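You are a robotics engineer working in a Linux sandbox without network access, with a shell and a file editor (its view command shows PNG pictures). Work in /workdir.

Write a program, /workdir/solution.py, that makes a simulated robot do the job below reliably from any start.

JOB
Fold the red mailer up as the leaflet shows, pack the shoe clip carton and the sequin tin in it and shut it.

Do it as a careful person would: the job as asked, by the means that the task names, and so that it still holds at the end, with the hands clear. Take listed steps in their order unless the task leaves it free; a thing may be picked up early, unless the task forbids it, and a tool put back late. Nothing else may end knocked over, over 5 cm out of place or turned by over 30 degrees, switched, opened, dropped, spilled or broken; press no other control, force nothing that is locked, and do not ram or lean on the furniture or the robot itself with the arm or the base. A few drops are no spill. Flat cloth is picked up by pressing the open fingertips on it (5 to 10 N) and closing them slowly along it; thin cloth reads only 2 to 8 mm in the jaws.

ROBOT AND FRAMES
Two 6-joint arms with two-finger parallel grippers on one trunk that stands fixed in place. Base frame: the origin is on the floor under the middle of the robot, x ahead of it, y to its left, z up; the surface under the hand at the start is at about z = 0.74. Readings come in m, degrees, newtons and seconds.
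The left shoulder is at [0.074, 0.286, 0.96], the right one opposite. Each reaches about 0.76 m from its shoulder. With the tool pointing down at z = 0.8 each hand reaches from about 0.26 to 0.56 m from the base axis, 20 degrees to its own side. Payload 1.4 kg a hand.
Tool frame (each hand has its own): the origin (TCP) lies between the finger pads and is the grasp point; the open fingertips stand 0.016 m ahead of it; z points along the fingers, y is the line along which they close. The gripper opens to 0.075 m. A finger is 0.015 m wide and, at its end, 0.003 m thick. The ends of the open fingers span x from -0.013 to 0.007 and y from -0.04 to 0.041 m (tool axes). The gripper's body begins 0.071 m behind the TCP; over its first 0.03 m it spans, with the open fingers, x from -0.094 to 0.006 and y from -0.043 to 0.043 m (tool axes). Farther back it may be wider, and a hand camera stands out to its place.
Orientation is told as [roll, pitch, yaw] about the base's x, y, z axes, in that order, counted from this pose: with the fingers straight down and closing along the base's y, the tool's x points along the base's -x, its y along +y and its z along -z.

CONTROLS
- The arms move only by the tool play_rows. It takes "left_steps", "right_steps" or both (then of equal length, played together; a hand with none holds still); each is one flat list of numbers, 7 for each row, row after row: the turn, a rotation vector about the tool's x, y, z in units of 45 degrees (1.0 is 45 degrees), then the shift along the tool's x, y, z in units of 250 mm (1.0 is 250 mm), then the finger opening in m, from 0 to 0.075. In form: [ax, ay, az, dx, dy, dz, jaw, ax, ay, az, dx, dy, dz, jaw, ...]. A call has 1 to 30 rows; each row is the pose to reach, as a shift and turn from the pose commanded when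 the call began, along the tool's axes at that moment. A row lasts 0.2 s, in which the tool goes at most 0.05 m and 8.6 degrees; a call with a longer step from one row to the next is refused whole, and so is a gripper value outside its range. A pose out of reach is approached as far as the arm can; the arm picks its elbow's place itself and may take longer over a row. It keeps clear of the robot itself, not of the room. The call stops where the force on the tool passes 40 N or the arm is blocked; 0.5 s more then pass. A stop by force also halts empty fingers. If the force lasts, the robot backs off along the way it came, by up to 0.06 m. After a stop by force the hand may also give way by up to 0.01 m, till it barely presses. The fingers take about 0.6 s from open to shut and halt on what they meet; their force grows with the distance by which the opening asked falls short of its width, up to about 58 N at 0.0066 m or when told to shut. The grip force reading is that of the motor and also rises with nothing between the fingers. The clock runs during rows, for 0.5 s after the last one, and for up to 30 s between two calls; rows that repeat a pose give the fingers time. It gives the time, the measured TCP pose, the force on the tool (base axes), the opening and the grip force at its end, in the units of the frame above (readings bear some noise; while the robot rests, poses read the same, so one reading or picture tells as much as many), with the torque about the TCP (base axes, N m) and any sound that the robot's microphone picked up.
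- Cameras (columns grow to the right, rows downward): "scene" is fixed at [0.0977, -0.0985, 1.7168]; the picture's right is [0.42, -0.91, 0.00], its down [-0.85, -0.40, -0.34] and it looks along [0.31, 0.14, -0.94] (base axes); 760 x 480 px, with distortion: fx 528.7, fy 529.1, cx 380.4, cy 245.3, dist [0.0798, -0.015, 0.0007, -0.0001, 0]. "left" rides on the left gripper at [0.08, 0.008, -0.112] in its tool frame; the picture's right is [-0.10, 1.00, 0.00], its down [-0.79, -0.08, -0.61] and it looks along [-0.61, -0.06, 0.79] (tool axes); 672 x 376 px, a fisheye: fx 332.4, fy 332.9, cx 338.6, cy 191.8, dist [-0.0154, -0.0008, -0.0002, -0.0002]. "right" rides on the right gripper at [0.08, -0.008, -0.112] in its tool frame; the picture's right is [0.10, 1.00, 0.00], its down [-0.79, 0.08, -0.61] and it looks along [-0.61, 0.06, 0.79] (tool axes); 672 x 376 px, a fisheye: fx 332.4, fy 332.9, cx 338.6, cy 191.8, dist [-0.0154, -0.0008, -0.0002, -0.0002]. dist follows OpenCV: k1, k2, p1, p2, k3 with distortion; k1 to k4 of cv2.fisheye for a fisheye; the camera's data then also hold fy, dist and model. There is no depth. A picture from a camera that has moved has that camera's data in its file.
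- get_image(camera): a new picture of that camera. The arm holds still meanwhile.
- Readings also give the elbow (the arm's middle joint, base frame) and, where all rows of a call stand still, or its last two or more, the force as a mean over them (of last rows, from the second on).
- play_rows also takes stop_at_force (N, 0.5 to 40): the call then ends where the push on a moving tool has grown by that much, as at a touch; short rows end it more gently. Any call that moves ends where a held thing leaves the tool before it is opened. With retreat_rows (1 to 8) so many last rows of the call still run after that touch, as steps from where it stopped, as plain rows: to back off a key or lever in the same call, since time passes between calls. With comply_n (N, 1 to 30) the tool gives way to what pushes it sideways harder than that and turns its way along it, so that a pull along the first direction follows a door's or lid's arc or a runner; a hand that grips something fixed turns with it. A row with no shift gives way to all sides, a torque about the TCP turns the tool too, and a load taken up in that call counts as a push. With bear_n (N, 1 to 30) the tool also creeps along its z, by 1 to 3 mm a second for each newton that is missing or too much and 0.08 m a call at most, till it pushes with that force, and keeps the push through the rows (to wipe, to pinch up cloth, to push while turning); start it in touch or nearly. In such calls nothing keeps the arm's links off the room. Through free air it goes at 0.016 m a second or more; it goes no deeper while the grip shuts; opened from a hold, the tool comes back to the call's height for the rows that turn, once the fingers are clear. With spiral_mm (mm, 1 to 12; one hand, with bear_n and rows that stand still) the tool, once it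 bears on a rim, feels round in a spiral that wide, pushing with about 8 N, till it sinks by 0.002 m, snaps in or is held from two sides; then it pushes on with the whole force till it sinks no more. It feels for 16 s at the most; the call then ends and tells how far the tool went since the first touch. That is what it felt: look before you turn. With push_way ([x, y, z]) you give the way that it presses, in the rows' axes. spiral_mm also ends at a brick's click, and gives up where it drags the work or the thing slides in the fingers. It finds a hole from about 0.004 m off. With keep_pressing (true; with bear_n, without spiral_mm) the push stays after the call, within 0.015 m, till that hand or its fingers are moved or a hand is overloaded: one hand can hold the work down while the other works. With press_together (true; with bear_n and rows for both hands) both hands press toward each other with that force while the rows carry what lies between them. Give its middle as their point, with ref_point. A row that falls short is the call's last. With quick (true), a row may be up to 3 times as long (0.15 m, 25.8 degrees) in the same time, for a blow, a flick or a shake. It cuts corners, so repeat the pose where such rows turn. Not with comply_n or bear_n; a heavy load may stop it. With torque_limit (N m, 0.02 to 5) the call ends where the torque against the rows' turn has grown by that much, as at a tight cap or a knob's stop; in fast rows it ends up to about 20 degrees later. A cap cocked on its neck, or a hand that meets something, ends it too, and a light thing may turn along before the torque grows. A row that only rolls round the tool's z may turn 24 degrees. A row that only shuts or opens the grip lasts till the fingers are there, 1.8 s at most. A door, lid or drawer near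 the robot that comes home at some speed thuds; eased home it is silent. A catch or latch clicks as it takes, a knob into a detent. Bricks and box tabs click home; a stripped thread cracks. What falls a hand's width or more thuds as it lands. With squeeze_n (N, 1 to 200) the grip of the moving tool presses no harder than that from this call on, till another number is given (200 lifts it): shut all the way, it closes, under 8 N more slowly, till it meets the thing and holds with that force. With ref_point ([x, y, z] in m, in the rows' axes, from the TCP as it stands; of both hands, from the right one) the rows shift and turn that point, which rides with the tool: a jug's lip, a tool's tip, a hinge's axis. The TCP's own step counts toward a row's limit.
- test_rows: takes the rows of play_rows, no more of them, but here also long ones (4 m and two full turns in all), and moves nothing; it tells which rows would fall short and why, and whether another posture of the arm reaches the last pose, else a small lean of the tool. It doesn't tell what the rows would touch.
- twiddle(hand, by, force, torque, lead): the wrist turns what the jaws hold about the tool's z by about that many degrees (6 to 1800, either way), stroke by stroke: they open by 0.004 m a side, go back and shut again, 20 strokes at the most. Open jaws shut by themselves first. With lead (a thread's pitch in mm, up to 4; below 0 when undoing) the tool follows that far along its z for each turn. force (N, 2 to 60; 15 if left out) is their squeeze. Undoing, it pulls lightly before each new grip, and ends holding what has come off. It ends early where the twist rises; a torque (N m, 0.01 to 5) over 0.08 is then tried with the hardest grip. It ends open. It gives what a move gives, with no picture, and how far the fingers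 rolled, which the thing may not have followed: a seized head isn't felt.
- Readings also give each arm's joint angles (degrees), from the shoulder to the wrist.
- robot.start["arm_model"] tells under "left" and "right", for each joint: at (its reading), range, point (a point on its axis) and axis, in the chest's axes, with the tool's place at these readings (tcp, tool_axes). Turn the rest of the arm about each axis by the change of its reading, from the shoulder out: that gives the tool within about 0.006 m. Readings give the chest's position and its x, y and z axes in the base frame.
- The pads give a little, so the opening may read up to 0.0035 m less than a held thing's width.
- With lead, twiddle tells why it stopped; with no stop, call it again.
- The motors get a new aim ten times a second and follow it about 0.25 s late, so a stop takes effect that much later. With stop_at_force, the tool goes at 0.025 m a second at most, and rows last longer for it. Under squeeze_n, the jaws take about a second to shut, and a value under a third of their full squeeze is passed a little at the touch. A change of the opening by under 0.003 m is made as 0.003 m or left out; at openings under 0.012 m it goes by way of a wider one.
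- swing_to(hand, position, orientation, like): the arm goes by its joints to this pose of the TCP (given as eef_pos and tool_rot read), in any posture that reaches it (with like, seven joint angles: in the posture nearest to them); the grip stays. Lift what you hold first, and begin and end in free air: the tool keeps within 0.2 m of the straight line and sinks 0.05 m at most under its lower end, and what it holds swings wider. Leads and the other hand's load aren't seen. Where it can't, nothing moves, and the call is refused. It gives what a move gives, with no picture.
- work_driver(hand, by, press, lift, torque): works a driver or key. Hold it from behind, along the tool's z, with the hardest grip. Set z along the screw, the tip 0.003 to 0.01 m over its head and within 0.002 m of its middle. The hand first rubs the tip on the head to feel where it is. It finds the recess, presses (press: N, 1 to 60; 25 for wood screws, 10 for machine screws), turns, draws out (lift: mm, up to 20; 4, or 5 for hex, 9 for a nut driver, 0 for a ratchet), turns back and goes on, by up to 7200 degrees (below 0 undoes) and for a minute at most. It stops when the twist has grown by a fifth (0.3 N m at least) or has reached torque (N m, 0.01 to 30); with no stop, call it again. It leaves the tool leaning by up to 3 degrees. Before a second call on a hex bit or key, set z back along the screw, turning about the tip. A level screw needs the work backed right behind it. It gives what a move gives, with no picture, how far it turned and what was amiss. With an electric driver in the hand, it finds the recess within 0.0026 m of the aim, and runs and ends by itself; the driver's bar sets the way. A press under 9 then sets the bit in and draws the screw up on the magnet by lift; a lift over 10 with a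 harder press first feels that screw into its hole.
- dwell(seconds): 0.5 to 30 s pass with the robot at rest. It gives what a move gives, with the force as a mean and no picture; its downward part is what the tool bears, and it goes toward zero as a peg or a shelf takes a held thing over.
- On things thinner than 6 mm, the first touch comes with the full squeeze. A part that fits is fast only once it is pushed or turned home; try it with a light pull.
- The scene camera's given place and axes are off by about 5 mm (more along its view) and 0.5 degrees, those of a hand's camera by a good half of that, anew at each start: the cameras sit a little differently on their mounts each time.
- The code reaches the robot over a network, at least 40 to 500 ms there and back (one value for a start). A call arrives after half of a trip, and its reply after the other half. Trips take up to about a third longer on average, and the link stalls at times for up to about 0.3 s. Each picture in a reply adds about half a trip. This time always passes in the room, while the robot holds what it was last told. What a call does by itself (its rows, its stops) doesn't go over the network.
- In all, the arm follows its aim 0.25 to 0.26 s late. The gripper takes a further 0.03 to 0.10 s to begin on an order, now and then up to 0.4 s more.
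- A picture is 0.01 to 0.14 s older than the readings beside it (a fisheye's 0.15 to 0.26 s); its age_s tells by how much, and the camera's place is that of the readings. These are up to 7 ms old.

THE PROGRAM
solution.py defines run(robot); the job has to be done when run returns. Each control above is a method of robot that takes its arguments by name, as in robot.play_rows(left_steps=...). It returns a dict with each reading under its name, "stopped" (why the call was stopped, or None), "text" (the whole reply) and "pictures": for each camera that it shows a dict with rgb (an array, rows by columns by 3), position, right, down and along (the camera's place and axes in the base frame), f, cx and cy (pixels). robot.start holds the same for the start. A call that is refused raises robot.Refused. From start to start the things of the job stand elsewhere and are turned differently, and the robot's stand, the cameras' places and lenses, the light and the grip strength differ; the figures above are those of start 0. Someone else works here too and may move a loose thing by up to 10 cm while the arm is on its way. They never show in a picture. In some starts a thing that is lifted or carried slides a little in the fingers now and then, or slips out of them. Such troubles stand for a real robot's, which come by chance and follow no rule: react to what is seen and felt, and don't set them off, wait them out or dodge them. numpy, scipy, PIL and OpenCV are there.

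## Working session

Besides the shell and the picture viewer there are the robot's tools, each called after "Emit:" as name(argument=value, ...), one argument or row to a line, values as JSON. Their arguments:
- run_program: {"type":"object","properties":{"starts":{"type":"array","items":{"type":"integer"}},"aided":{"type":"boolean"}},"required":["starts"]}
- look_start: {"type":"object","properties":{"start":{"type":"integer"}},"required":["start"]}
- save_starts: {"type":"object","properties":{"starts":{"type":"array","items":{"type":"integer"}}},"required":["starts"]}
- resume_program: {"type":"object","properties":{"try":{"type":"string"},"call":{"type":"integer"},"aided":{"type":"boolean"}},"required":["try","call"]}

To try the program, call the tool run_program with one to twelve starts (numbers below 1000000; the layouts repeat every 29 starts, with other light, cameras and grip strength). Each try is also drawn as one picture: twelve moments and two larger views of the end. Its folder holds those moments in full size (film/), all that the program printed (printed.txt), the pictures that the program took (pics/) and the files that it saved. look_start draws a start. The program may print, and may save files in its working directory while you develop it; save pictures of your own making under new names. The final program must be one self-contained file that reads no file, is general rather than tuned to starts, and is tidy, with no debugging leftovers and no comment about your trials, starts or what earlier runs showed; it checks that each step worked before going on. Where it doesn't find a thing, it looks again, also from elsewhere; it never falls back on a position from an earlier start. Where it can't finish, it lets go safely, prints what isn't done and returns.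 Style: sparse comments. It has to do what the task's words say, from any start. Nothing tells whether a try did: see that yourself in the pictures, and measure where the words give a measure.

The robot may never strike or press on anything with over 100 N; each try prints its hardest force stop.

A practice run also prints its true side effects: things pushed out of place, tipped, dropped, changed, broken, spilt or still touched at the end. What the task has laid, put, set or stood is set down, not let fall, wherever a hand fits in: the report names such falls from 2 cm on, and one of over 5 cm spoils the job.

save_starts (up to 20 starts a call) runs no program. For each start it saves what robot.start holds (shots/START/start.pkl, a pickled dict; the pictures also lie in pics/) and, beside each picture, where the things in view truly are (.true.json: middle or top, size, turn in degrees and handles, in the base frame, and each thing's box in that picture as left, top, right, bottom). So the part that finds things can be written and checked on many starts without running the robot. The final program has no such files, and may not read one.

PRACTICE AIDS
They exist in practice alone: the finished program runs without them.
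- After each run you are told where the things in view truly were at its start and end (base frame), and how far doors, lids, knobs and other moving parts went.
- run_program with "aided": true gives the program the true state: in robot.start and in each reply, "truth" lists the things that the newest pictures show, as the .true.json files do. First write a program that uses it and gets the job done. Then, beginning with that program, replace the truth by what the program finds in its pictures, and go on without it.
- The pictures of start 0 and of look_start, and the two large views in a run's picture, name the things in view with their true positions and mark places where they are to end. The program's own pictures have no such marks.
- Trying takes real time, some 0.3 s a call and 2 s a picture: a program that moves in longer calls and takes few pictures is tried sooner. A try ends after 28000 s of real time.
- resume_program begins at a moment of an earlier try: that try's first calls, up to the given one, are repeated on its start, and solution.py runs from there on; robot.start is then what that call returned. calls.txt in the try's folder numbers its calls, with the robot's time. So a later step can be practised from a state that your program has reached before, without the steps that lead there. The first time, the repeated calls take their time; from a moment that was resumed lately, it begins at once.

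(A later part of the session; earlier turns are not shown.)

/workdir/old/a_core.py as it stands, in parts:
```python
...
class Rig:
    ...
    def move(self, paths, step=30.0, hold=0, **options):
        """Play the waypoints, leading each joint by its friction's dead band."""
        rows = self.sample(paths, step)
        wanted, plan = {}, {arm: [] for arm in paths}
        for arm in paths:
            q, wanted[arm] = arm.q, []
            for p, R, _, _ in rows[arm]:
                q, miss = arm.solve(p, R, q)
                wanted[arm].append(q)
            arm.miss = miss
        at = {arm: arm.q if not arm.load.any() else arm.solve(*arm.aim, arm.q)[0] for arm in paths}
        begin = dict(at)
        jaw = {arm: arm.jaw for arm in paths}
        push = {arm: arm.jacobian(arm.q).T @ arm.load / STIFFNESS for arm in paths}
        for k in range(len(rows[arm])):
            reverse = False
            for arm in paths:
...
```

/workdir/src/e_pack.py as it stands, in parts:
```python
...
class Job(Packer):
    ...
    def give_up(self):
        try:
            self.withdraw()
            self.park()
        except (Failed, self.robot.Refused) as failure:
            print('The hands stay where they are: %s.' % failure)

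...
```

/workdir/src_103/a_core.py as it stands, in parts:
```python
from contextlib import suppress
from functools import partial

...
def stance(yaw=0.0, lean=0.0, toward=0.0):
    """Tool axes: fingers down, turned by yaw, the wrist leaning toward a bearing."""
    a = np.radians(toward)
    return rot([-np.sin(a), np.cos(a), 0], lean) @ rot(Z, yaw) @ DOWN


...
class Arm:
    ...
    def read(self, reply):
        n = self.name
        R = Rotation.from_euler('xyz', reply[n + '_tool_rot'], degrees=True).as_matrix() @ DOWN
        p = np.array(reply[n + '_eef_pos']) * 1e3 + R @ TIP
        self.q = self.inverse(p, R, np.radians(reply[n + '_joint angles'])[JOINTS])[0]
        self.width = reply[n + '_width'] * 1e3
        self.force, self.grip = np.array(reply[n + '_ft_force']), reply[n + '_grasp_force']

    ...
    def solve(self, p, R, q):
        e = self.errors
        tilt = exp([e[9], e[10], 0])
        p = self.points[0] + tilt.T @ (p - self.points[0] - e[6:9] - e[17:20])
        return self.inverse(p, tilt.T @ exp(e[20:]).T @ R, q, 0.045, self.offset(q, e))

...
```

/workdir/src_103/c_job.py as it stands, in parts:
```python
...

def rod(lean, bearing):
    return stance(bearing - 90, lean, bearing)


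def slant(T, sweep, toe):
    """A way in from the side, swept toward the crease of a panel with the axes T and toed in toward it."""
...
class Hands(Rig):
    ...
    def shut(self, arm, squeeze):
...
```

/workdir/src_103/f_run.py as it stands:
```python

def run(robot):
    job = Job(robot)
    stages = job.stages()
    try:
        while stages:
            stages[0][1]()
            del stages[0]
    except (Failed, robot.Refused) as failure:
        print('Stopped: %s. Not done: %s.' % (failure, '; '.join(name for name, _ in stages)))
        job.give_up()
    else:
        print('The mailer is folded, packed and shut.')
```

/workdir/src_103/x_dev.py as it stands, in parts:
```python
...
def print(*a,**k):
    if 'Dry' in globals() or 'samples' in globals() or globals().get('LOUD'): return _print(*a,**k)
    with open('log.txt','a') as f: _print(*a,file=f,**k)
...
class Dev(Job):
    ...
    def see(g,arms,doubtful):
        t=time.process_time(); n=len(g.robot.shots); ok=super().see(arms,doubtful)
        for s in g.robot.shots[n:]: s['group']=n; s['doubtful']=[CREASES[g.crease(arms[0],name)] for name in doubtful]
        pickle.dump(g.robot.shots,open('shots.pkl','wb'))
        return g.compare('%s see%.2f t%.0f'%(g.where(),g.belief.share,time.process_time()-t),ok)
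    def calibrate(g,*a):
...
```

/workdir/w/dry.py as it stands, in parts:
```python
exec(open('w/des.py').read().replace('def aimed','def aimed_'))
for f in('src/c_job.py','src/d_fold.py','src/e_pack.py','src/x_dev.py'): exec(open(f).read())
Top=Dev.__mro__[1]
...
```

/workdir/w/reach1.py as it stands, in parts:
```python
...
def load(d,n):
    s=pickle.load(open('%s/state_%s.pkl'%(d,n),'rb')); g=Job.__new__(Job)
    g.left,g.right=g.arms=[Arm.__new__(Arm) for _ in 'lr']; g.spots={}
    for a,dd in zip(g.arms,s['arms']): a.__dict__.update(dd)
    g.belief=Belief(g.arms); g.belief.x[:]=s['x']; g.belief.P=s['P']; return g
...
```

```bash
cd /workdir && sed -n '45,59p' src/a_core.py; cat src/b_vis.py
```

```text
    pass


def spin(axis, angle):
    x, y, z = axis
    c, s = np.cos(angle), np.sin(angle)
    k = 1 - c
    return np.array([[c + x * x * k, x * y * k - z * s, x * z * k + y * s],
                     [x * y * k + z * s, c + y * y * k, y * z * k - x * s],
                     [x * z * k - y * s, y * z * k + x * s, c + z * z * k]])


def rot(axis, degrees):
    return spin(axis, np.radians(degrees))



CARD = 2.7
STEPS = np.array([(1, 0, 0), (0, 1, 0), (0, 0, 0.5), (0.7, 0.7, 0), (0.7, -0.7, 0)])


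class Panel:
    """One flat part of the blank: u runs toward the lid, v to the left."""

    def __init__(self, name, parent, pivot, outward, outline, cuts):
        self.name, self.parent = name, parent
        self.pivot = np.array([*pivot, 0.0])
        self.axis = np.cross([*outward, 0.0], Z)
        self.outline = np.array([[*p, 0.0] for p in outline])
        ends = np.roll(self.outline, -1, 0)
        along = ends - self.outline
        self.normals = np.cross(along, Z) / np.linalg.norm(along, axis=1)[:, None]
        self.normals *= np.sign(((self.outline - self.outline.mean(0)) * self.normals).sum(1))[:, None]
        points, normals, cut = [], [], []
        for a, d, n, kind in zip(self.outline, along, self.normals, cuts):
            count = int(np.linalg.norm(d) / 4) if kind != '-' else 0
            points += [a + d * (i + 0.5) / count for i in range(count)]
            normals += [n] * count
            cut += [kind == 'c'] * count
        self.rim, self.rim_normals = np.reshape(points, (-1, 3)), np.reshape(normals, (-1, 3))
        self.cut = np.array(cut, bool)
        self.contour = np.concatenate([np.linspace(a, b, int(np.linalg.norm(b - a) / 40) + 1, endpoint=False)
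                                       for a, b in zip(self.outline, ends)])


def make_panels():
    def both(half):
        return half + [(u, -v) for u, v in half[::-1]]

    panels = [
        Panel('base', None, (0, 0), (1, 0), both([(-51.5, 88.2), (51.5, 88.2)]), 'ffff'),
        Panel('front', 'base', (-51.5, 0), (-1, 0), both([(-110, 11), (-110, 85), (-51.5, 85)]), 'cfffc-'),
        Panel('back', 'base', (51.5, 0), (1, 0), both([(51.5, 85), (110.2, 85)]), 'ffff'),
        Panel('lid', 'back', (110.2, 0), (1, 0), both([(110.2, 77.2), (210, 77.2)]), 'fff-'),
        Panel('tuck', 'lid', (210, 0), (1, 0), both([(210, 72.4), (245, 72.1), (257, 65.3), (263, 52)]), 'ccccccc-')]
    for s, side in (1, 'left '), (-1, 'right '):
        def add(name, parent, v, outline, cuts):
            parent = parent if parent in ('base', 'front', 'back', 'lid') else side + parent
            panels.append(Panel(side + name, parent, (0, s * v), (0, s), [(u, s * w) for u, w in outline], cuts))

        ear = [(54.5, 85), (55.8, 132.2), (92, 132.2), (106.7, 108), (108.2, 85)]
        add('front ear', 'front', 85, [(-u, v) for u, v in ear], 'cccc-')
        add('back ear', 'back', 85, ear, 'cccc-')
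        add('outer', 'base', 88.2, [(-52.4, 88.2), (-52.4, 147.3), (52.4, 147.3), (52.4, 88.2)], 'cfc-')
        add('top', 'outer', 147.3, [(-48, 147.3), (-48, 154.1), (48, 154.1), (48, 147.3)], 'cfc-')
        add('inner', 'top', 154.1, [(-47.8, 154.1), (-45.8, 211.4), (-11, 211.4), (11, 211.4), (45.8, 211.4),
                                    (47.8, 154.1)], 'cc-cc-')
        add('wing', 'lid', 77.2, [(113, 77.2), (114, 82), (124, 101), (138, 116.8), (160, 126.5), (186, 126.5),
                                  (203, 77.2)], '-ccccc-')
    return {panel.name: panel for panel in panels}


PANELS = make_panels()
CREASES = list(PANELS)[1:]


def unfold(place, angles):
    """The pose (R, t) of every panel, for the base's place (x, y, yaw) and the creases' angles."""
    poses = {'base': (rot(Z, place[2]), np.array([place[0], place[1], TABLE + CARD / 2]))}
    for name, angle in zip(CREASES, angles):
        panel = PANELS[name]
        R, t = poses[panel.parent]
        turned = R @ rot(panel.axis, angle)
        poses[name] = turned, t + (R - turned) @ panel.pivot
    return poses


def hand_hulls(p, R, jaw, side):
    """Convex parts of a hand, as corner points."""
    def block(xs, ys, zs):
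        return [(x, y, z) for x in xs for y in ys for z in zs]

    parts = [block((-94, 6), (-43, 43), (-75, -96)), block((-73, -15), (-29, 29), (-96, -200)),
             block((64, 98), (8 * side - 16, 8 * side + 16), (-122, -156)) + block((0,), (-10, 10), (-125, -145))]
    for s in (-1, 1):
        y = s * jaw / 2
        parts.append(block((-5, 6), (y, y + 3 * s), (0,)) + block((-50, 6), (y, y + 11 * s), (-40,))
                     + block((-80, 6), (y, y + 22 * s), (-65, -75)))
    return [p + np.array(part) @ R.T for part in parts]


class View:
    APEX = np.array([[6.0, -39.6, -0.2], [6.0, 39.6, -0.2]])

    def __init__(self, picture, arm=None):
        self.data, self.arm, self.rgb = picture, arm, picture['rgb']
        if arm:
            self.q, self.width = arm.q - PLAY * arm.lead, arm.width
        self.given = np.array(picture['position']) * 1e3, Rotation.from_matrix(
            np.array([picture['right'], picture['down'], picture['along']]).T).as_matrix()
        image = self.rgb.astype(np.float32) + 6
        self.redness = np.clip(3 * (0.72 - image[..., 1] / image[..., 0]), 0, 1)
        self.colour = np.log(image)
        self.light = self.colour[..., 0].copy()
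        wooden = (image[..., 0] > 1.25 * image[..., 2]) & (image[..., 0] > 70)
        self.evidence = np.where(self.redness > 0.6, 1, np.where(wooden, -1, -0.3)).astype(np.float32)

    def camera(self, errors):
        if self.arm:
            return self.arm.camera(*self.arm.pose(self.q, errors), errors)
        return self.given[0] + errors[:3], exp(errors[3:]) @ self.given[1]

    def lens(self, q):
        d = self.data
        k = d['dist']
        if d['model'] == 'fisheye':
            r = np.hypot(q[..., 0], q[..., 1]) + 1e-12
            t = np.arctan2(r, q[..., 2])
            t2 = t * t
            s = t * (1 + t2 * (k[0] + t2 * (k[1] + t2 * (k[2] + t2 * k[3])))) / r
            x, y = q[..., 0] * s, q[..., 1] * s
        else:
            z = np.maximum(q[..., 2], 1.0)
            a, b = q[..., 0] / z, q[..., 1] / z
            r2 = np.minimum(a * a + b * b, 2.0)
            s = 1 + r2 * (k[0] + r2 * (k[1] + r2 * k[4]))
            x = a * s + 2 * k[2] * a * b + k[3] * (r2 + 2 * a * a)
            y = b * s + k[2] * (r2 + 2 * b * b) + 2 * k[3] * a * b
        return np.stack([d['f'] * x + d['cx'], d['fy'] * y + d['cy']], -1)

    def project(self, points):
        return self.lens((points - self.c) @ self.C)

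    def apexes(self, errors):
        c, C = self.arm.camera(np.zeros(3), np.eye(3), errors)
        return self.lens((self.APEX - c) @ C)

    def fingertips(self):
        """Pixels of the two open fingertips, or None."""
        if not self.arm or self.width < OPEN - 1:
            return None
        found = []
        for x, y in np.round(self.apexes(np.zeros(23))).astype(int):
            patch = cv2.resize(self.rgb[y - 28:y + 32, x - 28:x + 28].max(2).astype(np.float32),
                               None, fx=4, fy=4, interpolation=cv2.INTER_CUBIC)
            dark, light = np.percentile(patch[-40:], 8), np.percentile(patch[:60], 25)
            labels = cv2.connectedComponents((patch < (dark + light) / 2).astype(np.uint8))[1]
            ys, xs = np.nonzero(labels == np.bincount(labels[-1], minlength=2)[1:].argmax() + 1)
            if light - dark < 40 or not len(ys):
                return None
            span = xs[ys == ys.min() + 8]
            if ys.min() < 4 or not 0 < len(span) < 50:
                return None
            found.append([x - 28.5 + (span.mean() + 0.5) / 4, y - 28.5 + ys.min() / 4])
        return np.array(found)

    def screen(self, arms):
        """Mark the pixels that the robot's own parts cover."""
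        self.covered = np.zeros(self.light.shape, np.uint8)
        ball = np.array([(x, y, z) for x in (-30, 30) for y in (-30, 30) for z in (-30, 30)])
        for arm in arms:
            p, R = arm.pose()
            hulls = hand_hulls(p, R, arm.width, arm.side)
            joints = arm.forward(arm.q)[3]
            if arm is self.arm:
                hulls = hulls[:1] + hulls[3:]
            else:
                hulls += [np.r_[a + ball, b + ball] for a, b in zip(joints[1:5], joints[2:])]
            for hull in hulls:
                hull = ((hull[:, None] + hull) / 2).reshape(-1, 3)
                hull = hull[(hull - self.c) @ self.C[:, 2] > 10]
                if len(hull):
                    cv2.fillConvexPoly(self.covered, cv2.convexHull(self.project(hull).astype(np.int32)), 1)
        self.covered = cv2.dilate(self.covered, np.ones((9, 9), np.uint8)).astype(np.float32)
        self.evidence *= 1 - self.covered

    def overlap(self, poses):
        """How many square millimetres of the mailer's outline fall on red, less those that do not."""
        contours = [PANELS[name].contour @ R.T + t for name, (R, t) in poses.items()]
        pixels = (8 * self.project(np.concatenate(contours))).astype(np.int32)
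        mask = np.zeros(self.light.shape, np.uint8)
        for polygon in np.split(pixels, np.cumsum([len(c) for c in contours])[:-1]):
            cv2.fillPoly(mask, [polygon], 1, shift=3)
        return cv2.mean(self.evidence, mask)[0] * cv2.countNonZero(mask) * self.grain ** 2

    def support(self, poses, names):
        """How many millimetres of these panels' edges are found, less some for those that are not."""
        _, uv, n, _, clear = self.edges(poses, names)
        found = self.contrast(uv, n, clear, np.arange(-2.5, 3)).max(1, initial=0)
        return 4 * ((np.minimum(2 * found, 1) - 0.4) * np.where(clear, 1, 0.4)).sum()

    def spot(self, name, centre, span, floor=0.0):
        """The best match (score, x, y, yaw) for the carton or the tin within span of a place."""
        x, y = np.meshgrid(*(c + np.arange(-s - 80, s + 81, 2.0) for c, s in zip(centre, span * np.ones(2))), indexing='ij')
        uv = self.project(np.dstack([x, y, 0 * x + TABLE + floor + (9 if name == 'tin' else 14)])).astype(np.float32)
        r, g, b = np.moveaxis(cv2.remap(self.colour, uv, None, cv2.INTER_LINEAR), -1, 0)
        seen = (cv2.remap(self.covered, uv, None, cv2.INTER_LINEAR, borderValue=1) == 0) & (np.maximum(r, b) > 3.4)
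        wood = seen & (r - b > 0.2) & (r - g < 0.45)
        if wood.sum() < 300:
            return 0, *centre[:2], 0
        blur, weight = partial(cv2.blur, ksize=(201, 201)), np.float32(wood + 0.02)
        warm, gold, bright = (f - blur(np.where(wood, f, np.median(f[wood])) * weight) / blur(weight) for f in (r - b, g - b, g))
        pale, blue, yellow, lit = (np.clip(f, 0, 1) * seen for f in (
            np.minimum(-gold / 0.1 - 0.5, 3 - (r - g) / 0.2), -warm / 0.3 - 1.8, gold / 0.2, 2 + bright / 0.25))
        slope = np.hypot(x - self.c[0], y - self.c[1]) / (self.c[2] - TABLE)
        u, v = np.mgrid[-76:77:2, -76:77:2]

        def mean(image, region):
            return cv2.matchTemplate(np.float32(image), np.float32(region / region.sum()), cv2.TM_CCORR)

        def match(yaw):
            a, c = np.tensordot(rot(Z, -yaw)[:2, :2], [u, v], 1)
            if name == 'tin':
                out = np.hypot(a, c) - 27
                score = mean(blue, out < 0) - mean(np.maximum(pale, blue) + 0.3 * ~seen, (out > 9) & (out < 25))
            else:
                out = np.maximum(abs(a) - 47.5, abs(c) - 24)
                band, ends = (out < 0) & (c < -10), (abs(abs(a) - 63.5) < 8.5) & (abs(c - 7) < 17)
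                score = (mean(pale * lit - 3 * blue, (out < 0) & ~band) * (0.55 + 0.5 * mean(yellow, band))
                         - 0.3 * mean(pale, band) - 0.4 * mean(pale, ends)
                         - mean(0.6 * pale + 0.3 * yellow + 0.1 * ~seen, (out > 0) & (out < 20)))
            score = score - 0.15 * (slope[38:-38, 38:-38] - 2).clip(0)
            i, j = np.add(np.unravel_index(score.argmax(), score.shape), 38)
            return score.max(), x[i, j], y[i, j], yaw

        if name == 'tin':
            return match(0)
        rough = max(map(match, range(0, 360, 15)))[3]
        return max(map(match, rough + np.arange(-10, 11, 2.5)))

    def edges(self, poses, names):
        """The visible edge points of the red faces, with their pixels and outward pixel normals."""
        P, N, T, owner, cut, edge_on = [], [], [], [], [], []
        for name in names:
            panel, (R, t) = PANELS[name], poses[name]
            facing = (self.c - t - R @ panel.outline.mean(0)) @ R[:, 2]
            P.append((panel.rim + np.sign(facing) * CARD / 2 * Z) @ R.T + t)
            N.append(panel.rim_normals @ R.T)
            T.append(np.cross(R[:, 2], N[-1]))
            owner += [list(PANELS).index(name)] * len(panel.rim)
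            cut.append(panel.cut)
            edge_on += [abs(facing) < 8] * len(panel.rim)
        P, N, T, cut, owner = *map(np.concatenate, (P, N, T, cut)), np.array(owner)
        uv = self.project(P)
        n = (self.project(P + T) - uv)[:, ::-1] * [1, -1]
        n /= np.linalg.norm(n, axis=1)[:, None] + 1e-9
        n *= np.sign(((self.project(P + N) - uv) * n).sum(1))[:, None]
        ray = P - self.c
        far = np.linalg.norm(ray, axis=1)
        across = np.cross(T, ray / far[:, None])
        across *= np.sign((across * N).sum(1))[:, None]
        hidden = self.depth(P - across, poses) < far - 3
        backed = np.isfinite(self.depth(P + 2.5 * across, poses))
        pale = cut & (-(N * ray).sum(1) / far * CARD * self.data['f'] / far > 1.5)
        pixel = np.clip(uv.round().astype(int), 0, np.array(self.light.shape[::-1]) - 1)
        ok = ~hidden & (np.abs(pixel - uv).max(1) < 1) & (self.covered[pixel[:, 1], pixel[:, 0]] == 0)
        ok &= (ray @ self.C[:, 2] > 0) & ~np.array(edge_on)
        return P[ok], uv[ok], n[ok], owner[ok], (pale | ~backed)[ok]

    def depth(self, points, poses):
        """How far the rays through these points run till they meet the mailer."""
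        rays = points - self.c
        rays /= np.linalg.norm(rays, axis=1)[:, None]
        nearest = np.full(len(rays), np.inf)
        for name, panel in PANELS.items():
            R, t = poses[name]
            eye, ways = (self.c - t) @ R, rays @ R
            far = (np.sign(eye[2]) * CARD / 2 - eye[2]) / (ways[:, 2] + 1e-12)
            spot = eye + far[:, None] * ways
            inside = (spot @ panel.normals.T < (panel.outline * panel.normals).sum(1) + 0.3).all(1) & (far > 0)
            nearest = np.where(inside, np.minimum(nearest, far), nearest)
        return nearest

    def contrast(self, uv, n, clear, s):
        """How much each place along the normals looks like the edge of a red face."""
        def sample(image, shift):
            at = uv[:, None] + (s + shift)[..., None] * n[:, None]
            return map_coordinates(image, at[..., ::-1].transpose(2, 0, 1), order=1, cval=np.nan)

        inside, outside = sample(self.redness, -1.2), sample(self.redness, 1.2)
        step = np.abs(sample(self.light, -1.2) - sample(self.light, 1.2))
        score = np.maximum(inside - outside, 0) + ~clear[:, None] * np.minimum(1.5 * step, 0.6) * inside * outside
        return np.nan_to_num(score * (sample(self.covered, 0) == 0))


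class Belief:
    """One Kalman filter for the arms' and cameras' errors, the mailer's place and its creases."""
    SCENE, PLACE, ANGLES = slice(46, 52), slice(52, 55), slice(55, 55 + len(CREASES))
    LOCAL = np.array([0.7, 0.7, 0.5, 0.14, 0.14, 0.14])

    def __init__(self, arms):
        self.arms = arms
        spread = np.r_[0.5, 1.2, 0.7, 4, 2.5, 2.5, 20, 15, 15, 0.7, 1, 3, 3, 3, 0.35, 0.35, 0.35, self.LOCAL]
        self.P = np.diag(np.r_[spread, spread, 5, 5, 7, 0.5, 0.5, 0.5, 10, 10, 3, np.full(len(CREASES), 0.3)] ** 2)
        self.x = np.zeros(len(self.P))
        for arm in arms:
            part = self.part(arm)
            arm.errors = self.x[part]
            H = self.slopes(lambda e: arm.pose(np.radians([25, 35, 90, 55, 85, 0]), e)[0], arm.errors)
            gain = self.P[part, part] @ H.T
            self.P[part, part] -= gain @ np.linalg.solve(H @ gain + 8 ** 2 * np.eye(3), gain.T)
        self.place, self.angles = self.x[self.PLACE], self.x[self.ANGLES]
        self.place[0] = 400

    def part(self, arm):
        return slice(0, 23) if arm is self.arms[0] else slice(23, 46) if arm else self.SCENE

    @staticmethod
    def slopes(function, x):
        zero = function(x)
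        return np.array([(function(x + d) - zero) * 100 for d in np.eye(len(x)) / 100]).T

    def reset(self, index, value, spread):
        self.P[index, :] = self.P[:, index] = 0
        index = np.arange(len(self.x))[index]
        self.x[index], self.P[index, index] = value, np.square(spread)

    def sensitivity(self, view, poses, P, uv, n, owner):
        """How far each edge pixel moves along its normal with each number of the state."""
        g = np.array([((view.project(P + d) - uv) * n).sum(1) * 10 for d in np.eye(3) / 10]).T
        part = self.part(view.arm)

        def camera(e):
            c, C = view.camera(e)
            return np.r_[c, np.radians(log(C @ view.C.T))]

        H = np.zeros((len(P), len(self.x)))
        H[:, part] = -np.c_[g, np.cross(P - view.c, g)] @ self.slopes(camera, self.x[part])
        H[:, self.PLACE] = np.c_[g[:, :2], np.radians(np.cross(P - poses['base'][1], g)[:, 2])]
        for i, name in enumerate(PANELS):
            own = owner == i
            while name != 'base' and own.any():
                panel, (R, t) = PANELS[name], poses[name]
                lever = np.cross(P[own] - t - R @ panel.pivot, g[own]) @ (R @ panel.axis)
                H[own, self.ANGLES.start + CREASES.index(name)] = np.radians(lever)
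                name = panel.parent
        return H

    def prepare(self, view):
        view.c, view.C = view.camera(self.x[self.part(view.arm)])
        view.screen(self.arms)
        view.grain = np.linalg.norm(view.c - [*self.place[:2], TABLE + 30]) / view.data['f']

    def search(self, views, doubtful=(), reach=16):
        """The place and the angles that best explain the red areas, from a wide search."""
        prior = np.r_[self.place, self.angles]
        for view in views:
            view.c, view.C = view.camera(self.x[self.part(view.arm)])

        def worth(x, names=()):
            poses = unfold(x[:3], x[3:])
            away = np.log1p(((x - prior) / 8) ** 2).sum()
            return sum(v.overlap(poses) + (8 * v.support(poses, names) if names else 0) for v in views) - 150 * away

        def climb(x, step):
            best = worth(x)
            while step > 0.9:
                trials = [x + np.r_[step * way, 0 * prior[3:]] for way in np.r_[STEPS, -STEPS]]
                values = [worth(trial) for trial in trials]
                if max(values) > best:
                    x, best = trials[np.argmax(values)], max(values)
                else:
                    step /= 2
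            return x

        starts = [prior + np.r_[a * reach, b * reach, c * reach / 4, 0 * prior[3:]] for a, b, c in np.indices((3, 3, 3)).reshape(3, -1).T - 1]
        x = max((climb(start, 16) for start in sorted(starts, key=worth)[-1 - reach // 30:]), key=worth)
        for span in 150, 25:
            for name in doubtful:
                i = 3 + CREASES.index(name)
                names = [name] + [n for n in CREASES if PANELS[n].parent == name]
                angles = x[i] + np.arange(-span, span + 1, 5 if span > 50 else 2.5)
                most = 92 if name in ('front', 'back') else 125
                trials = [np.r_[x[:i], angle, x[i + 1:]] for angle in angles if -25 < angle < most]
                if name.endswith('top'):
                    names = [PANELS[name].parent, *names]
                    grid = np.mgrid[-3:4, -4:5].reshape(2, -1).T * ([14, 22] if span > 50 else [3, 5])
                    grid = grid + ([48, 92] if span > 50 else [x[i - 1], x[i] + x[i + 1]])
                    trials = [np.r_[x[:i - 1], outer, 0.44 * fold, 0.56 * fold, x[i + 2:]] for outer, fold in grid]
                x = max(trials + [x], key=lambda trial: worth(trial, names))
            x = climb(x, 4)
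        return x

    def update(self, view, guess=None):
        """Fit the state to a picture. Returns the numbers of matched and of expected edge points."""
        part = self.part(view.arm)
        if view.arm:
            self.reset(slice(part.stop - 6, part.stop), 0, self.LOCAL)
        prior, firm = self.x.copy(), np.linalg.inv(self.P)
        base, pull = firm.copy(), np.zeros(len(prior))
        tips = view.fingertips()
        if tips is not None:
            H = np.zeros((4, len(prior)))
            H[:, part] = self.slopes(lambda e: view.apexes(e).ravel(), prior[part])
            base += H.T @ H
            pull = H.T @ (tips - view.apexes(prior[part])).ravel()
        if guess is not None:
            self.place[:] = guess
        view.c, view.C = view.camera(self.x[part])
        for share in 1, 1, 0.6, 0.4, 0.25, 0.15, 0.08, 0.04, 0, 0:
            poses = unfold(self.place, self.angles)
            P, uv, n, owner, clear = view.edges(poses, PANELS)
            if len(P) < 10:
                self.x[:] = prior
                return 0, 0
            H = self.sensitivity(view, poses, P, uv, n, owner)
            width = np.minimum(2.5 * np.sqrt(((H @ self.P) * H).sum(1)), 45) * share + 3
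            s = np.arange(-width.max() - 1, width.max() + 1.1, 0.5)
            score = view.contrast(uv, n, clear, s)
            k = (score * (1 - 0.4 * np.abs(s) / width[:, None]) * (np.abs(s) < width[:, None])).argmax(1)
            k, i = np.clip(k, 1, len(s) - 2), np.arange(len(k))
            a, b, c = score[i, k - 1], score[i, k], score[i, k + 1]
            d = s[k] + 0.5 * np.clip(0.5 * (a - c) / (a - 2 * b + c - 1e-9), -1, 1)
            trust = (b > 0.2) * np.where(clear, 1, 0.3) / 1.5 ** 2
            change, scale = np.zeros(len(prior)), width / 4
            for _ in range(6):
                w = trust / (1 + ((d - H @ change) / scale) ** 2) / np.maximum(1, scale / 2)
                info = base + H.T @ (H * w[:, None])
                change = np.linalg.solve(info, H.T @ (w * d) + pull - base @ (self.x - prior))
            self.x += change
            view.c, view.C = view.camera(self.x[part])
        self.P = np.linalg.inv(info)
        good = (trust > 0) & (np.abs(d - H @ change) < 1.5)
        return (good & clear).sum(), clear.sum()

    def absorb(self, view):
        """Take in a picture of the mailer at rest, if it fits."""
        x, P = self.x.copy(), self.P.copy()
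        matched, expected = self.update(view, self.search([view], reach=30)[:3])
        if matched < max(0.65 * expected, 40):
            self.x[:], self.P = x, P

    def fit(self, views, doubtful=()):
        """Fit the state to pictures, searching more widely while they disagree with it. Tells whether they agree."""
        x, P = self.x.copy(), self.P.copy()
        best = 0, x, P
        for reach in (16, 80) if doubtful else (0, 16, 80):
            found = self.search(views, doubtful, reach) if reach else x[self.PLACE.start:]
            self.reset(self.PLACE, found[:3], [4, 4, 1.5])
            self.reset(self.ANGLES, found[3:], [4 if name in doubtful else 2 for name in CREASES])
            matched, expected = np.array([self.update(view) for view in views]).T
            share = matched.sum() / max(expected.sum(), 60)
            if share > best[0] and (matched > np.maximum(0.6 * expected, 30)).any():
                best = share, self.x.copy(), self.P
            self.x[:], self.P = x, P.copy()
            if best[0] > 0.8:
                break
        self.share, self.x[:], self.P = best
        return self.share > 0
```

```bash
cd /workdir && cat src/a_core.py src/b_vis.py src/c_job.py src/d_fold.py src/e_pack.py src/f_run.py > w/final_try.py && python - <<'EOF'
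import ast,collections
s=open('w/final_try.py').read(); t=ast.parse(s)
loads=collections.Counter(); stores=collections.Counter(); defs=[]
for n in ast.walk(t):
    if isinstance(n,ast.Name): (loads if isinstance(n.ctx,ast.Load) else stores)[n.id]+=1
    if isinstance(n,ast.Attribute): (loads if isinstance(n.ctx,ast.Load) else stores)['.'+n.attr]+=1
    if isinstance(n,(ast.FunctionDef,ast.ClassDef)): defs.append(n.name)
print('unused defs',[d for d in defs if not loads[d] and not loads['.'+d] and not d.startswith('__')])
print('stored only',[k for k in stores if not loads[k] and not loads[k.lstrip('.')] and not loads['.'+k]])
print('attr loads<=1',[(k,loads[k]) for k in stores if k.startswith('.') and loads[k]<=1])
for f in ast.walk(t):
    if isinstance(f,ast.FunctionDef):
        L={n.id for n in ast.walk(f) if isinstance(n,ast.Name) and isinstance(n.ctx,ast.Load)}
        S={n.id for n in ast.walk(f) if isinstance(n,ast.Name) and isinstance(n.ctx,ast.Store)}|{a.arg for a in f.args.args}
        u=S-L-{'_','self'}
        if u: print(f.name,u)
print(max(map(len,s.split('\n'))), s.count('\n'))
EOF
grep -n "\.miss\b\|\.share\|\.force\|\.grip\b\|open(\|print(\|truth" w/final_try.py; grep -n "#" w/final_try.py
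```

```text
unused defs ['rod', 'run']
stored only ['_', '.grip', 'flat']
attr loads<=1 [('.zero', 1), ('.tip', 1), ('.adrift', 1), ('.cut', 1), ('.contour', 1), ('.evidence', 1), ('.grain', 1), ('.force', 0), ('.grip', 0), ('.rim_normals', 1), ('.share', 1), ('.miss', 1)]
play {'flat'}
142 1785
124:        self.force, self.grip = np.array(reply[n + '_ft_force']), reply[n + '_grasp_force']
273:            q, wanted[arm], arm.miss = arm.q, [], 0
276:                arm.miss = max(arm.miss, miss)
787:        self.share, self.x[:], self.P = best
788:        return self.share > 0
997:        print('Backing off: %s.' % failure)
1765:            print('The hands stay where they are: %s.' % failure)
1782:        print('Stopped: %s. Not done: %s.' % (failure, '; '.join(name for name, _ in stages)))
1785:        print('The mailer is folded, packed and shut.')
10:# Millimetres, newtons and degrees throughout; only joint vectors are in radians.
791:# Work on the mailer is written for the left arm in the mailer's own axes (u, v, height above
792:# the table) and mirrored for the right arm, so v always grows toward the arm's own side.
1285:            # A push near the bottom edge turns the ear and leaves its wall standing.
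1601:            # A fresh crease is stiff enough to pull the back wall and the lid forward.
1613:        self.wait(12)  # Held long, the crease sets, and the wings later back the tuck flap.
```

```bash
cd /workdir && python - <<'EOF'
def sub(p,a,b):
    s=open(p).read(); assert s.count(a)==1,(p,a,s.count(a)); open(p,'w').write(s.replace(a,b))
sub('src/a_core.py',"        self.force, self.grip = np.array(reply[n + '_ft_force']), reply[n + '_grasp_force']\n","")
sub('src/a_core.py',"""            q, wanted[arm], arm.miss = arm.q, [], 0
            for p, R, _, arm.load in rows[arm]:
                q, miss = arm.solve(p, R, q)
                arm.miss = max(arm.miss, miss)
""","""            q, wanted[arm] = arm.q, []
            for p, R, _, arm.load in rows[arm]:
                q = arm.solve(p, R, q)[0]
""")
sub('src/a_core.py',"from contextlib import suppress\n",'"""Folds the red mailer up, packs the shoe clip carton and the sequin tin in it and shuts it."""\nfrom contextlib import suppress\n')
sub('src/b_vis.py',"""        self.share, self.x[:], self.P = best
        return self.share > 0""","""        share, self.x[:], self.P = best
        return share > 0""")
sub('src/c_job.py',"""def rod(lean, bearing):
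    return stance(bearing - 90, lean, bearing)


""","")
sub('src/x_dev.py',"g.belief.share","getattr(g.belief,'share',0)")
open('src/f_run.py','w').write('''

def run(robot):
    job = Job(robot)
    stages = job.stages()
    for i, (name, stage) in enumerate(stages):
        try:
            stage()
        except (Failed, robot.Refused) as failure:
            print('Stopped: %s. Not done: %s.' % (failure, '; '.join(left for left, _ in stages[i:])))
            job.give_up()
            return
        print('Done: %s.' % name)
    print('The mailer is folded, packed and shut.')
''')
EOF
cat > mkfinal <<'EOF'
cat src/a_core.py src/b_vis.py src/c_job.py src/d_fold.py src/e_pack.py src/f_run.py > solution.py
python -m py_compile solution.py
EOF
chmod +x mkfinal && ./mkfinal && python - <<'EOF'
import ast,builtins,symtable
s=open('/workdir/solution.py').read()
ns={}; exec(s,ns)
def walk(t):
    for y in t.get_symbols():
        if y.is_global() and y.is_referenced() and y.get_name() not in ns and not hasattr(builtins,y.get_name()): print('undefined',t.get_name(),y.get_name())
    for c in t.get_children(): walk(c)
walk(symtable.symtable(s,'s','exec'))
tree=ast.parse(s)
attrs={n.attr for n in ast.walk(tree) if isinstance(n,ast.Attribute) and isinstance(n.value,ast.Name) and n.value.id in('self','job','arm','view','belief') and isinstance(n.ctx,ast.Load)}
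known={n.attr for n in ast.walk(tree) if isinstance(n,ast.Attribute) and isinstance(n.ctx,ast.Store)}|{a for c in ns.values() if isinstance(c,type) for a in dir(c)}
print('unknown attrs',attrs-known)
import pickle,glob
class R:
    start=pickle.load(open(sorted(glob.glob('/workdir/shots/*/start.pkl'))[0],'rb'))
    class Refused(Exception): pass
    def __getattr__(s,k):
        def f(**a): raise R.Refused('no robot')
        return f
ns['run'](R())
EOF
timeout 500 python w/d33.py 2>&1 | grep -c . ; timeout 500 python w/d33.py 2>&1 | grep -E "DEMAND|Error|Trace"; ls runs | sed 's/.*start//' | sort -n | uniq | tr '\n' ' '; ls shots | tr '\n' ' '
```

```text
unknown attrs set()
Stopped: no robot. Not done: laying the blank out; raising the front and back walls; turning the ears in; folding the side walls; packing the carton and the tin; bending the wings and the tuck flap; shutting the lid.
The hands stay where they are: no robot.
187
0 1 2 3 4 5 6 7 8 9 10 11 12 13 14 15 16 17 18 19 20 21 22 23 24 25 26 27 28 29 30 31 32 33 34 36 37 41 45 50 55 0 1 10 11 12 13 14 15 16 17 18 19 2 20 21 22 23 24 25 26 27 28 3 4 5 6 7 8 9 900 901 902 903 904 905 906 907 908 909 910 911 912 913 914 915 916 917 918 919 920 921 922 923 924 925 926 927 928 929 930 931 932 933 934 935 936 937 938 939 
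```

Emit:
run_program(
  starts=[125,126,127,128,129,130,131,132,133,134,135,136],
)

```text
start 125: the program ran to its end; ended at 472 s after 235 calls; force stops 0; side effects: none; picture: runs/104_start125/film.png
truly, at the start (base frame, m): red mailer middle [0.381, 0.036, 0.741], turned -85.0 degrees; shoe clip carton middle [0.394, -0.338, 0.748], turned -159.0 degrees; red mailer inside top [0.385, 0.037, 0.743], turned -85.0 degrees; sequin tin middle [0.462, 0.338, 0.748], turned -87.0 degrees; red mailer right front ear middle [0.311, -0.078, 0.741], turned to -0.0 degrees (shut 90.0, open 0.0); red mailer left front ear middle [0.293, 0.136, 0.741], turned to -0.0 degrees (shut 90.0, open 0.0); red mailer left outer wall middle [0.371, 0.154, 0.741], turned to -0.0 degrees (shut 90.0, open 0.0); red mailer left wall top middle [0.368, 0.187, 0.741], turned to -0.0 degrees (shut 90.0, open 0.0); red mailer right wall top middle [0.394, -0.114, 0.741], turned to -0.0 degrees (shut 90.0, open 0.0); red mailer right outer wall middle [0.391, -0.081, 0.741], turned to -0.0 degrees (shut 90.0, open 0.0); red mailer left inner wall middle [0.365, 0.218, 0.741], turned to -0.0 degrees (shut 90.0, open 0.0); red mailer right inner wall middle [0.397, -0.146, 0.741], turned to -0.0 degrees (shut 90.0, open 0.0); red mailer front wall middle [0.301, 0.029, 0.741], turned to 0.0 degrees (shut 90.0, open 0.0); red mailer left back ear middle [0.451, 0.15, 0.741], turned to 0.0 degrees (shut 90.0, open 0.0); red mailer right back ear middle [0.47, -0.064, 0.741], turned to 0.0 degrees (shut 90.0, open 0.0); red mailer back wall middle [0.462, 0.043, 0.741], turned to -0.0 degrees (shut 90.0, open 0.0)
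truly, at the end (base frame, m): red mailer middle [0.381, 0.036, 0.741], turned -85.0 degrees; shoe clip carton middle [0.361, -0.313, 0.764], turned -174.0 degrees; red mailer inside top [0.385, 0.037, 0.743], turned -85.0 degrees; sequin tin middle [0.462, 0.338, 0.748], turned -87.0 degrees; red mailer left inner wall middle [0.365, 0.218, 0.741], turned to -0.0 degrees (shut 90.0, open 0.0); red mailer left wall top middle [0.368, 0.187, 0.741], turned to -0.0 degrees (shut 90.0, open 0.0); red mailer right inner wall middle [0.397, -0.146, 0.741], turned to -0.0 degrees (shut 90.0, open 0.0); red mailer left outer wall middle [0.371, 0.154, 0.741], turned to -0.0 degrees (shut 90.0, open 0.0); red mailer left back ear middle [0.451, 0.15, 0.741], turned to 0.0 degrees (shut 90.0, open 0.0); red mailer right wall top middle [0.394, -0.114, 0.741], turned to -0.0 degrees (shut 90.0, open 0.0); red mailer left front ear middle [0.293, 0.136, 0.741], turned to -0.0 degrees (shut 90.0, open 0.0); red mailer right outer wall middle [0.391, -0.081, 0.741], turned to -0.0 degrees (shut 90.0, open 0.0); red mailer left lid wing middle [0.533, 0.148, 0.741], turned to 0.0 degrees (shut 90.0, open 0.0); red mailer right front ear middle [0.311, -0.078, 0.741], turned to -0.0 degrees (shut 90.0, open 0.0); red mailer right back ear middle [0.47, -0.064, 0.741], turned to 0.0 degrees (shut 90.0, open 0.0); red mailer back wall middle [0.462, 0.043, 0.741], turned to -0.0 degrees (shut 90.0, open 0.0)
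truly, parts that move: red mailer right front ear turns from 90 (shut) to 0 (open) degrees: -0 at the start, -0 to -0 on the way, -0 at the end; red mailer left front ear turns from 90 (shut) to 0 (open) degrees: -0 at the start, -0 to -0 on the way, -0 at the end; red mailer left outer wall turns from 90 (shut) to 0 (open) degrees: -0 at the start, -0 to -0 on the way, -0 at the end; red mailer left wall top turns from 90 (shut) to 0 (open) degrees: -0 at the start, -0 to -0 on the way, -0 at the end; red mailer right wall top turns from 90 (shut) to 0 (open) degrees: -0 at the start, -0 to -0 on the way, -0 at the end; red mailer right outer wall turns from 90 (shut) to 0 (open) degrees: -0 at the start, -0 to -0 on the way, -0 at the end; red mailer left inner wall turns from 90 (shut) to 0 (open) degrees: -0 at the start, -0 to -0 on the way, -0 at the end; red mailer right inner wall turns from 90 (shut) to 0 (open) degrees: -0 at the start, -0 to -0 on the way, -0 at the end
Backing off: the carton is not between the fingers.
Backing off: the carton is not between the fingers.
Backing off: the carton is not where it seemed to be.
Backing off: the carton is not where it seemed to be.
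Stopped: the carton cannot be set aside. Not done: laying the blank out; raising the front and back walls; turning the ears in; folding the side walls; packing the carton and the tin; bending the wings and the tuck flap; shutting the lid.

start 126: the program ran to its end; ended at 1554 s after 707 calls; force stops 0; side effects: none; picture: runs/104_start126/film.png
truly, at the start (base frame, m): red mailer middle [0.474, -0.057, 0.741], turned -112.0 degrees; shoe clip carton middle [0.477, -0.355, 0.748], turned -98.0 degrees; red mailer inside top [0.478, -0.058, 0.743], turned -112.0 degrees; sequin tin middle [0.507, 0.218, 0.748], turned -77.0 degrees; napkin middle [0.691, 0.511, 0.756], its own corners [[0.827, 0.509, 0.741], [0.727, 0.469, 0.742], [0.601, 0.572, 0.741], [0.707, 0.633, 0.741]], 31% lying open; red mailer right inner wall middle [0.407, -0.227, 0.741], turned to -0.0 degrees (shut 90.0, open 0.0); red mailer right wall top middle [0.419, -0.197, 0.741], turned to -0.0 degrees (shut 90.0, open 0.0)
truly, at the end (base frame, m): red mailer middle [0.413, 0.0, 0.741], turned -66.0 degrees; red mailer left wall top middle [0.378, 0.077, 0.801], turned to 88.8 degrees (shut 90.0, open 0.0); red mailer right wall top middle [0.448, -0.078, 0.8], turned to 91.5 degrees (shut 90.0, open 0.0); red mailer left outer wall middle [0.376, 0.08, 0.771], turned to 89.5 degrees (shut 90.0, open 0.0); red mailer left inner wall middle [0.379, 0.074, 0.772], turned to 90.5 degrees (shut 90.0, open 0.0); red mailer right outer wall middle [0.449, -0.081, 0.771], turned to 89.5 degrees (shut 90.0, open 0.0); red mailer right inner wall middle [0.446, -0.075, 0.772], turned to 87.8 degrees (shut 90.0, open 0.0); red mailer front wall middle [0.365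, -0.022, 0.771], turned to 89.2 degrees (shut 90.0, open 0.0); red mailer tuck flap middle [0.368, -0.021, 0.77], turned to 88.0 degrees (shut 90.0, open 0.0); red mailer back wall middle [0.459, 0.02, 0.771], turned to 91.2 degrees (shut 90.0, open 0.0); red mailer lid middle [0.413, 0.0, 0.798], turned to 91.5 degrees (shut 90.0, open 0.0); napkin middle [0.691, 0.511, 0.756], its own corners [[0.827, 0.509, 0.741], [0.727, 0.469, 0.742], [0.601, 0.572, 0.741], [0.707, 0.633, 0.741]], 31% lying open
truly, parts that move: red mailer right inner wall turns from 90 (shut) to 0 (open) degrees: -0 at the start, -0.1 to 109.8 on the way, 87.8 at the end; red mailer right wall top turns from 90 (shut) to 0 (open) degrees: -0 at the start, -0 to 98.3 on the way, 91.5 at the end; red mailer right front ear turns from 90 (shut) to 0 (open) degrees: -0 at the start, -23.4 to 157.6 on the way, 89.4 at the end; red mailer right outer wall turns from 90 (shut) to 0 (open) degrees: -0 at the start, -0.2 to 90.4 on the way, 89.5 at the end; red mailer right back ear turns from 90 (shut) to 0 (open) degrees: 0 at the start, -1.1 to 141.5 on the way, 89.4 at the end; red mailer left front ear turns from 90 (shut) to 0 (open) degrees: -0 at the start, -20 to 161.8 on the way, 89.4 at the end; red mailer front wall turns from 90 (shut) to 0 (open) degrees: 0 at the start, 0 to 144.6 on the way, 89.2 at the end; red mailer left inner wall turns from 90 (shut) to 0 (open) degrees: -0 at the start, -0 to 111.3 on the way, 90.5 at the end
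Done: laying the blank out.
Done: raising the front and back walls.
Done: turning the ears in.
Done: folding the side walls.
Done: packing the carton and the tin.
Done: bending the wings and the tuck flap.
Done: shutting the lid.
The mailer is folded, packed and shut.

start 127: the program ran to its end; ended at 1389 s after 754 calls; force stops 0; side effects: none; picture: runs/104_start127/film.png
truly, at the start (base frame, m): red mailer middle [0.476, -0.013, 0.741], turned -69.0 degrees; shoe clip carton middle [0.53, -0.3, 0.748], turned -31.0 degrees; red mailer inside top [0.479, -0.011, 0.743], turned -69.0 degrees; sequin tin middle [0.498, 0.303, 0.748], turned -63.0 degrees; red mailer left inner wall middle [0.411, 0.158, 0.741], turned to -0.0 degrees (shut 90.0, open 0.0); red mailer left wall top middle [0.422, 0.128, 0.741], turned to -0.0 degrees (shut 90.0, open 0.0); red mailer right front ear middle [0.439, -0.141, 0.741], turned to -0.0 degrees (shut 90.0, open 0.0)
truly, at the end (base frame, m): red mailer left wall top middle [0.376, 0.074, 0.801], turned to 84.9 degrees (shut 90.0, open 0.0); red mailer right wall top middle [0.445, -0.082, 0.8], turned to 90.7 degrees (shut 90.0, open 0.0); red mailer left outer wall middle [0.375, 0.077, 0.771], turned to 89.5 degrees (shut 90.0, open 0.0); red mailer left inner wall middle [0.377, 0.07, 0.772], turned to 94.4 degrees (shut 90.0, open 0.0); red mailer right outer wall middle [0.446, -0.085, 0.771], turned to 89.5 degrees (shut 90.0, open 0.0); red mailer left lid wing middle [0.38, 0.061, 0.784], turned to 103.1 degrees (shut 90.0, open 0.0); red mailer right inner wall middle [0.443, -0.079, 0.772], turned to 88.6 degrees (shut 90.0, open 0.0); red mailer right lid wing middle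 [0.437, -0.066, 0.786], turned to 118.2 degrees (shut 90.0, open 0.0); red mailer tuck flap middle [0.366, -0.024, 0.783], turned to 94.9 degrees (shut 90.0, open 0.0); red mailer front wall middle [0.363, -0.025, 0.771], turned to 89.9 degrees (shut 90.0, open 0.0); red mailer lid middle [0.411, -0.004, 0.805], turned to 84.3 degrees (shut 90.0, open 0.0); red mailer back wall middle [0.457, 0.017, 0.771], turned to 90.6 degrees (shut 90.0, open 0.0)
truly, parts that move: red mailer left inner wall turns from 90 (shut) to 0 (open) degrees: -0 at the start, -0 to 110.9 on the way, 94.4 at the end; red mailer left wall top turns from 90 (shut) to 0 (open) degrees: -0 at the start, -0 to 87.4 on the way, 84.9 at the end; red mailer right front ear turns from 90 (shut) to 0 (open) degrees: -0 at the start, -22.1 to 158.8 on the way, 89.4 at the end; red mailer left outer wall turns from 90 (shut) to 0 (open) degrees: -0 at the start, -0.3 to 92.8 on the way, 89.5 at the end; red mailer left front ear turns from 90 (shut) to 0 (open) degrees: -0 at the start, -19.3 to 151.4 on the way, 89.4 at the end; red mailer front wall turns from 90 (shut) to 0 (open) degrees: 0 at the start, 0 to 144.3 on the way, 89.9 at the end; red mailer right wall top turns from 90 (shut) to 0 (open) degrees: -0 at the start, -0 to 98.2 on the way, 90.7 at the end; red mailer right inner wall turns from 90 (shut) to 0 (open) degrees: -0 at the start, -0.1 to 109.4 on the way, 88.6 at the end
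Done: laying the blank out.
Done: raising the front and back walls.
Done: turning the ears in.
Done: folding the side walls.
Backing off: a move was cut short.
Done: packing the carton and the tin.
Done: bending the wings and the tuck flap.
Done: shutting the lid.
The mailer is folded, packed and shut.

start 128: the program ran to its end; ended at 847 s after 413 calls; force stops 0; side effects: none; picture: runs/104_start128/film.png
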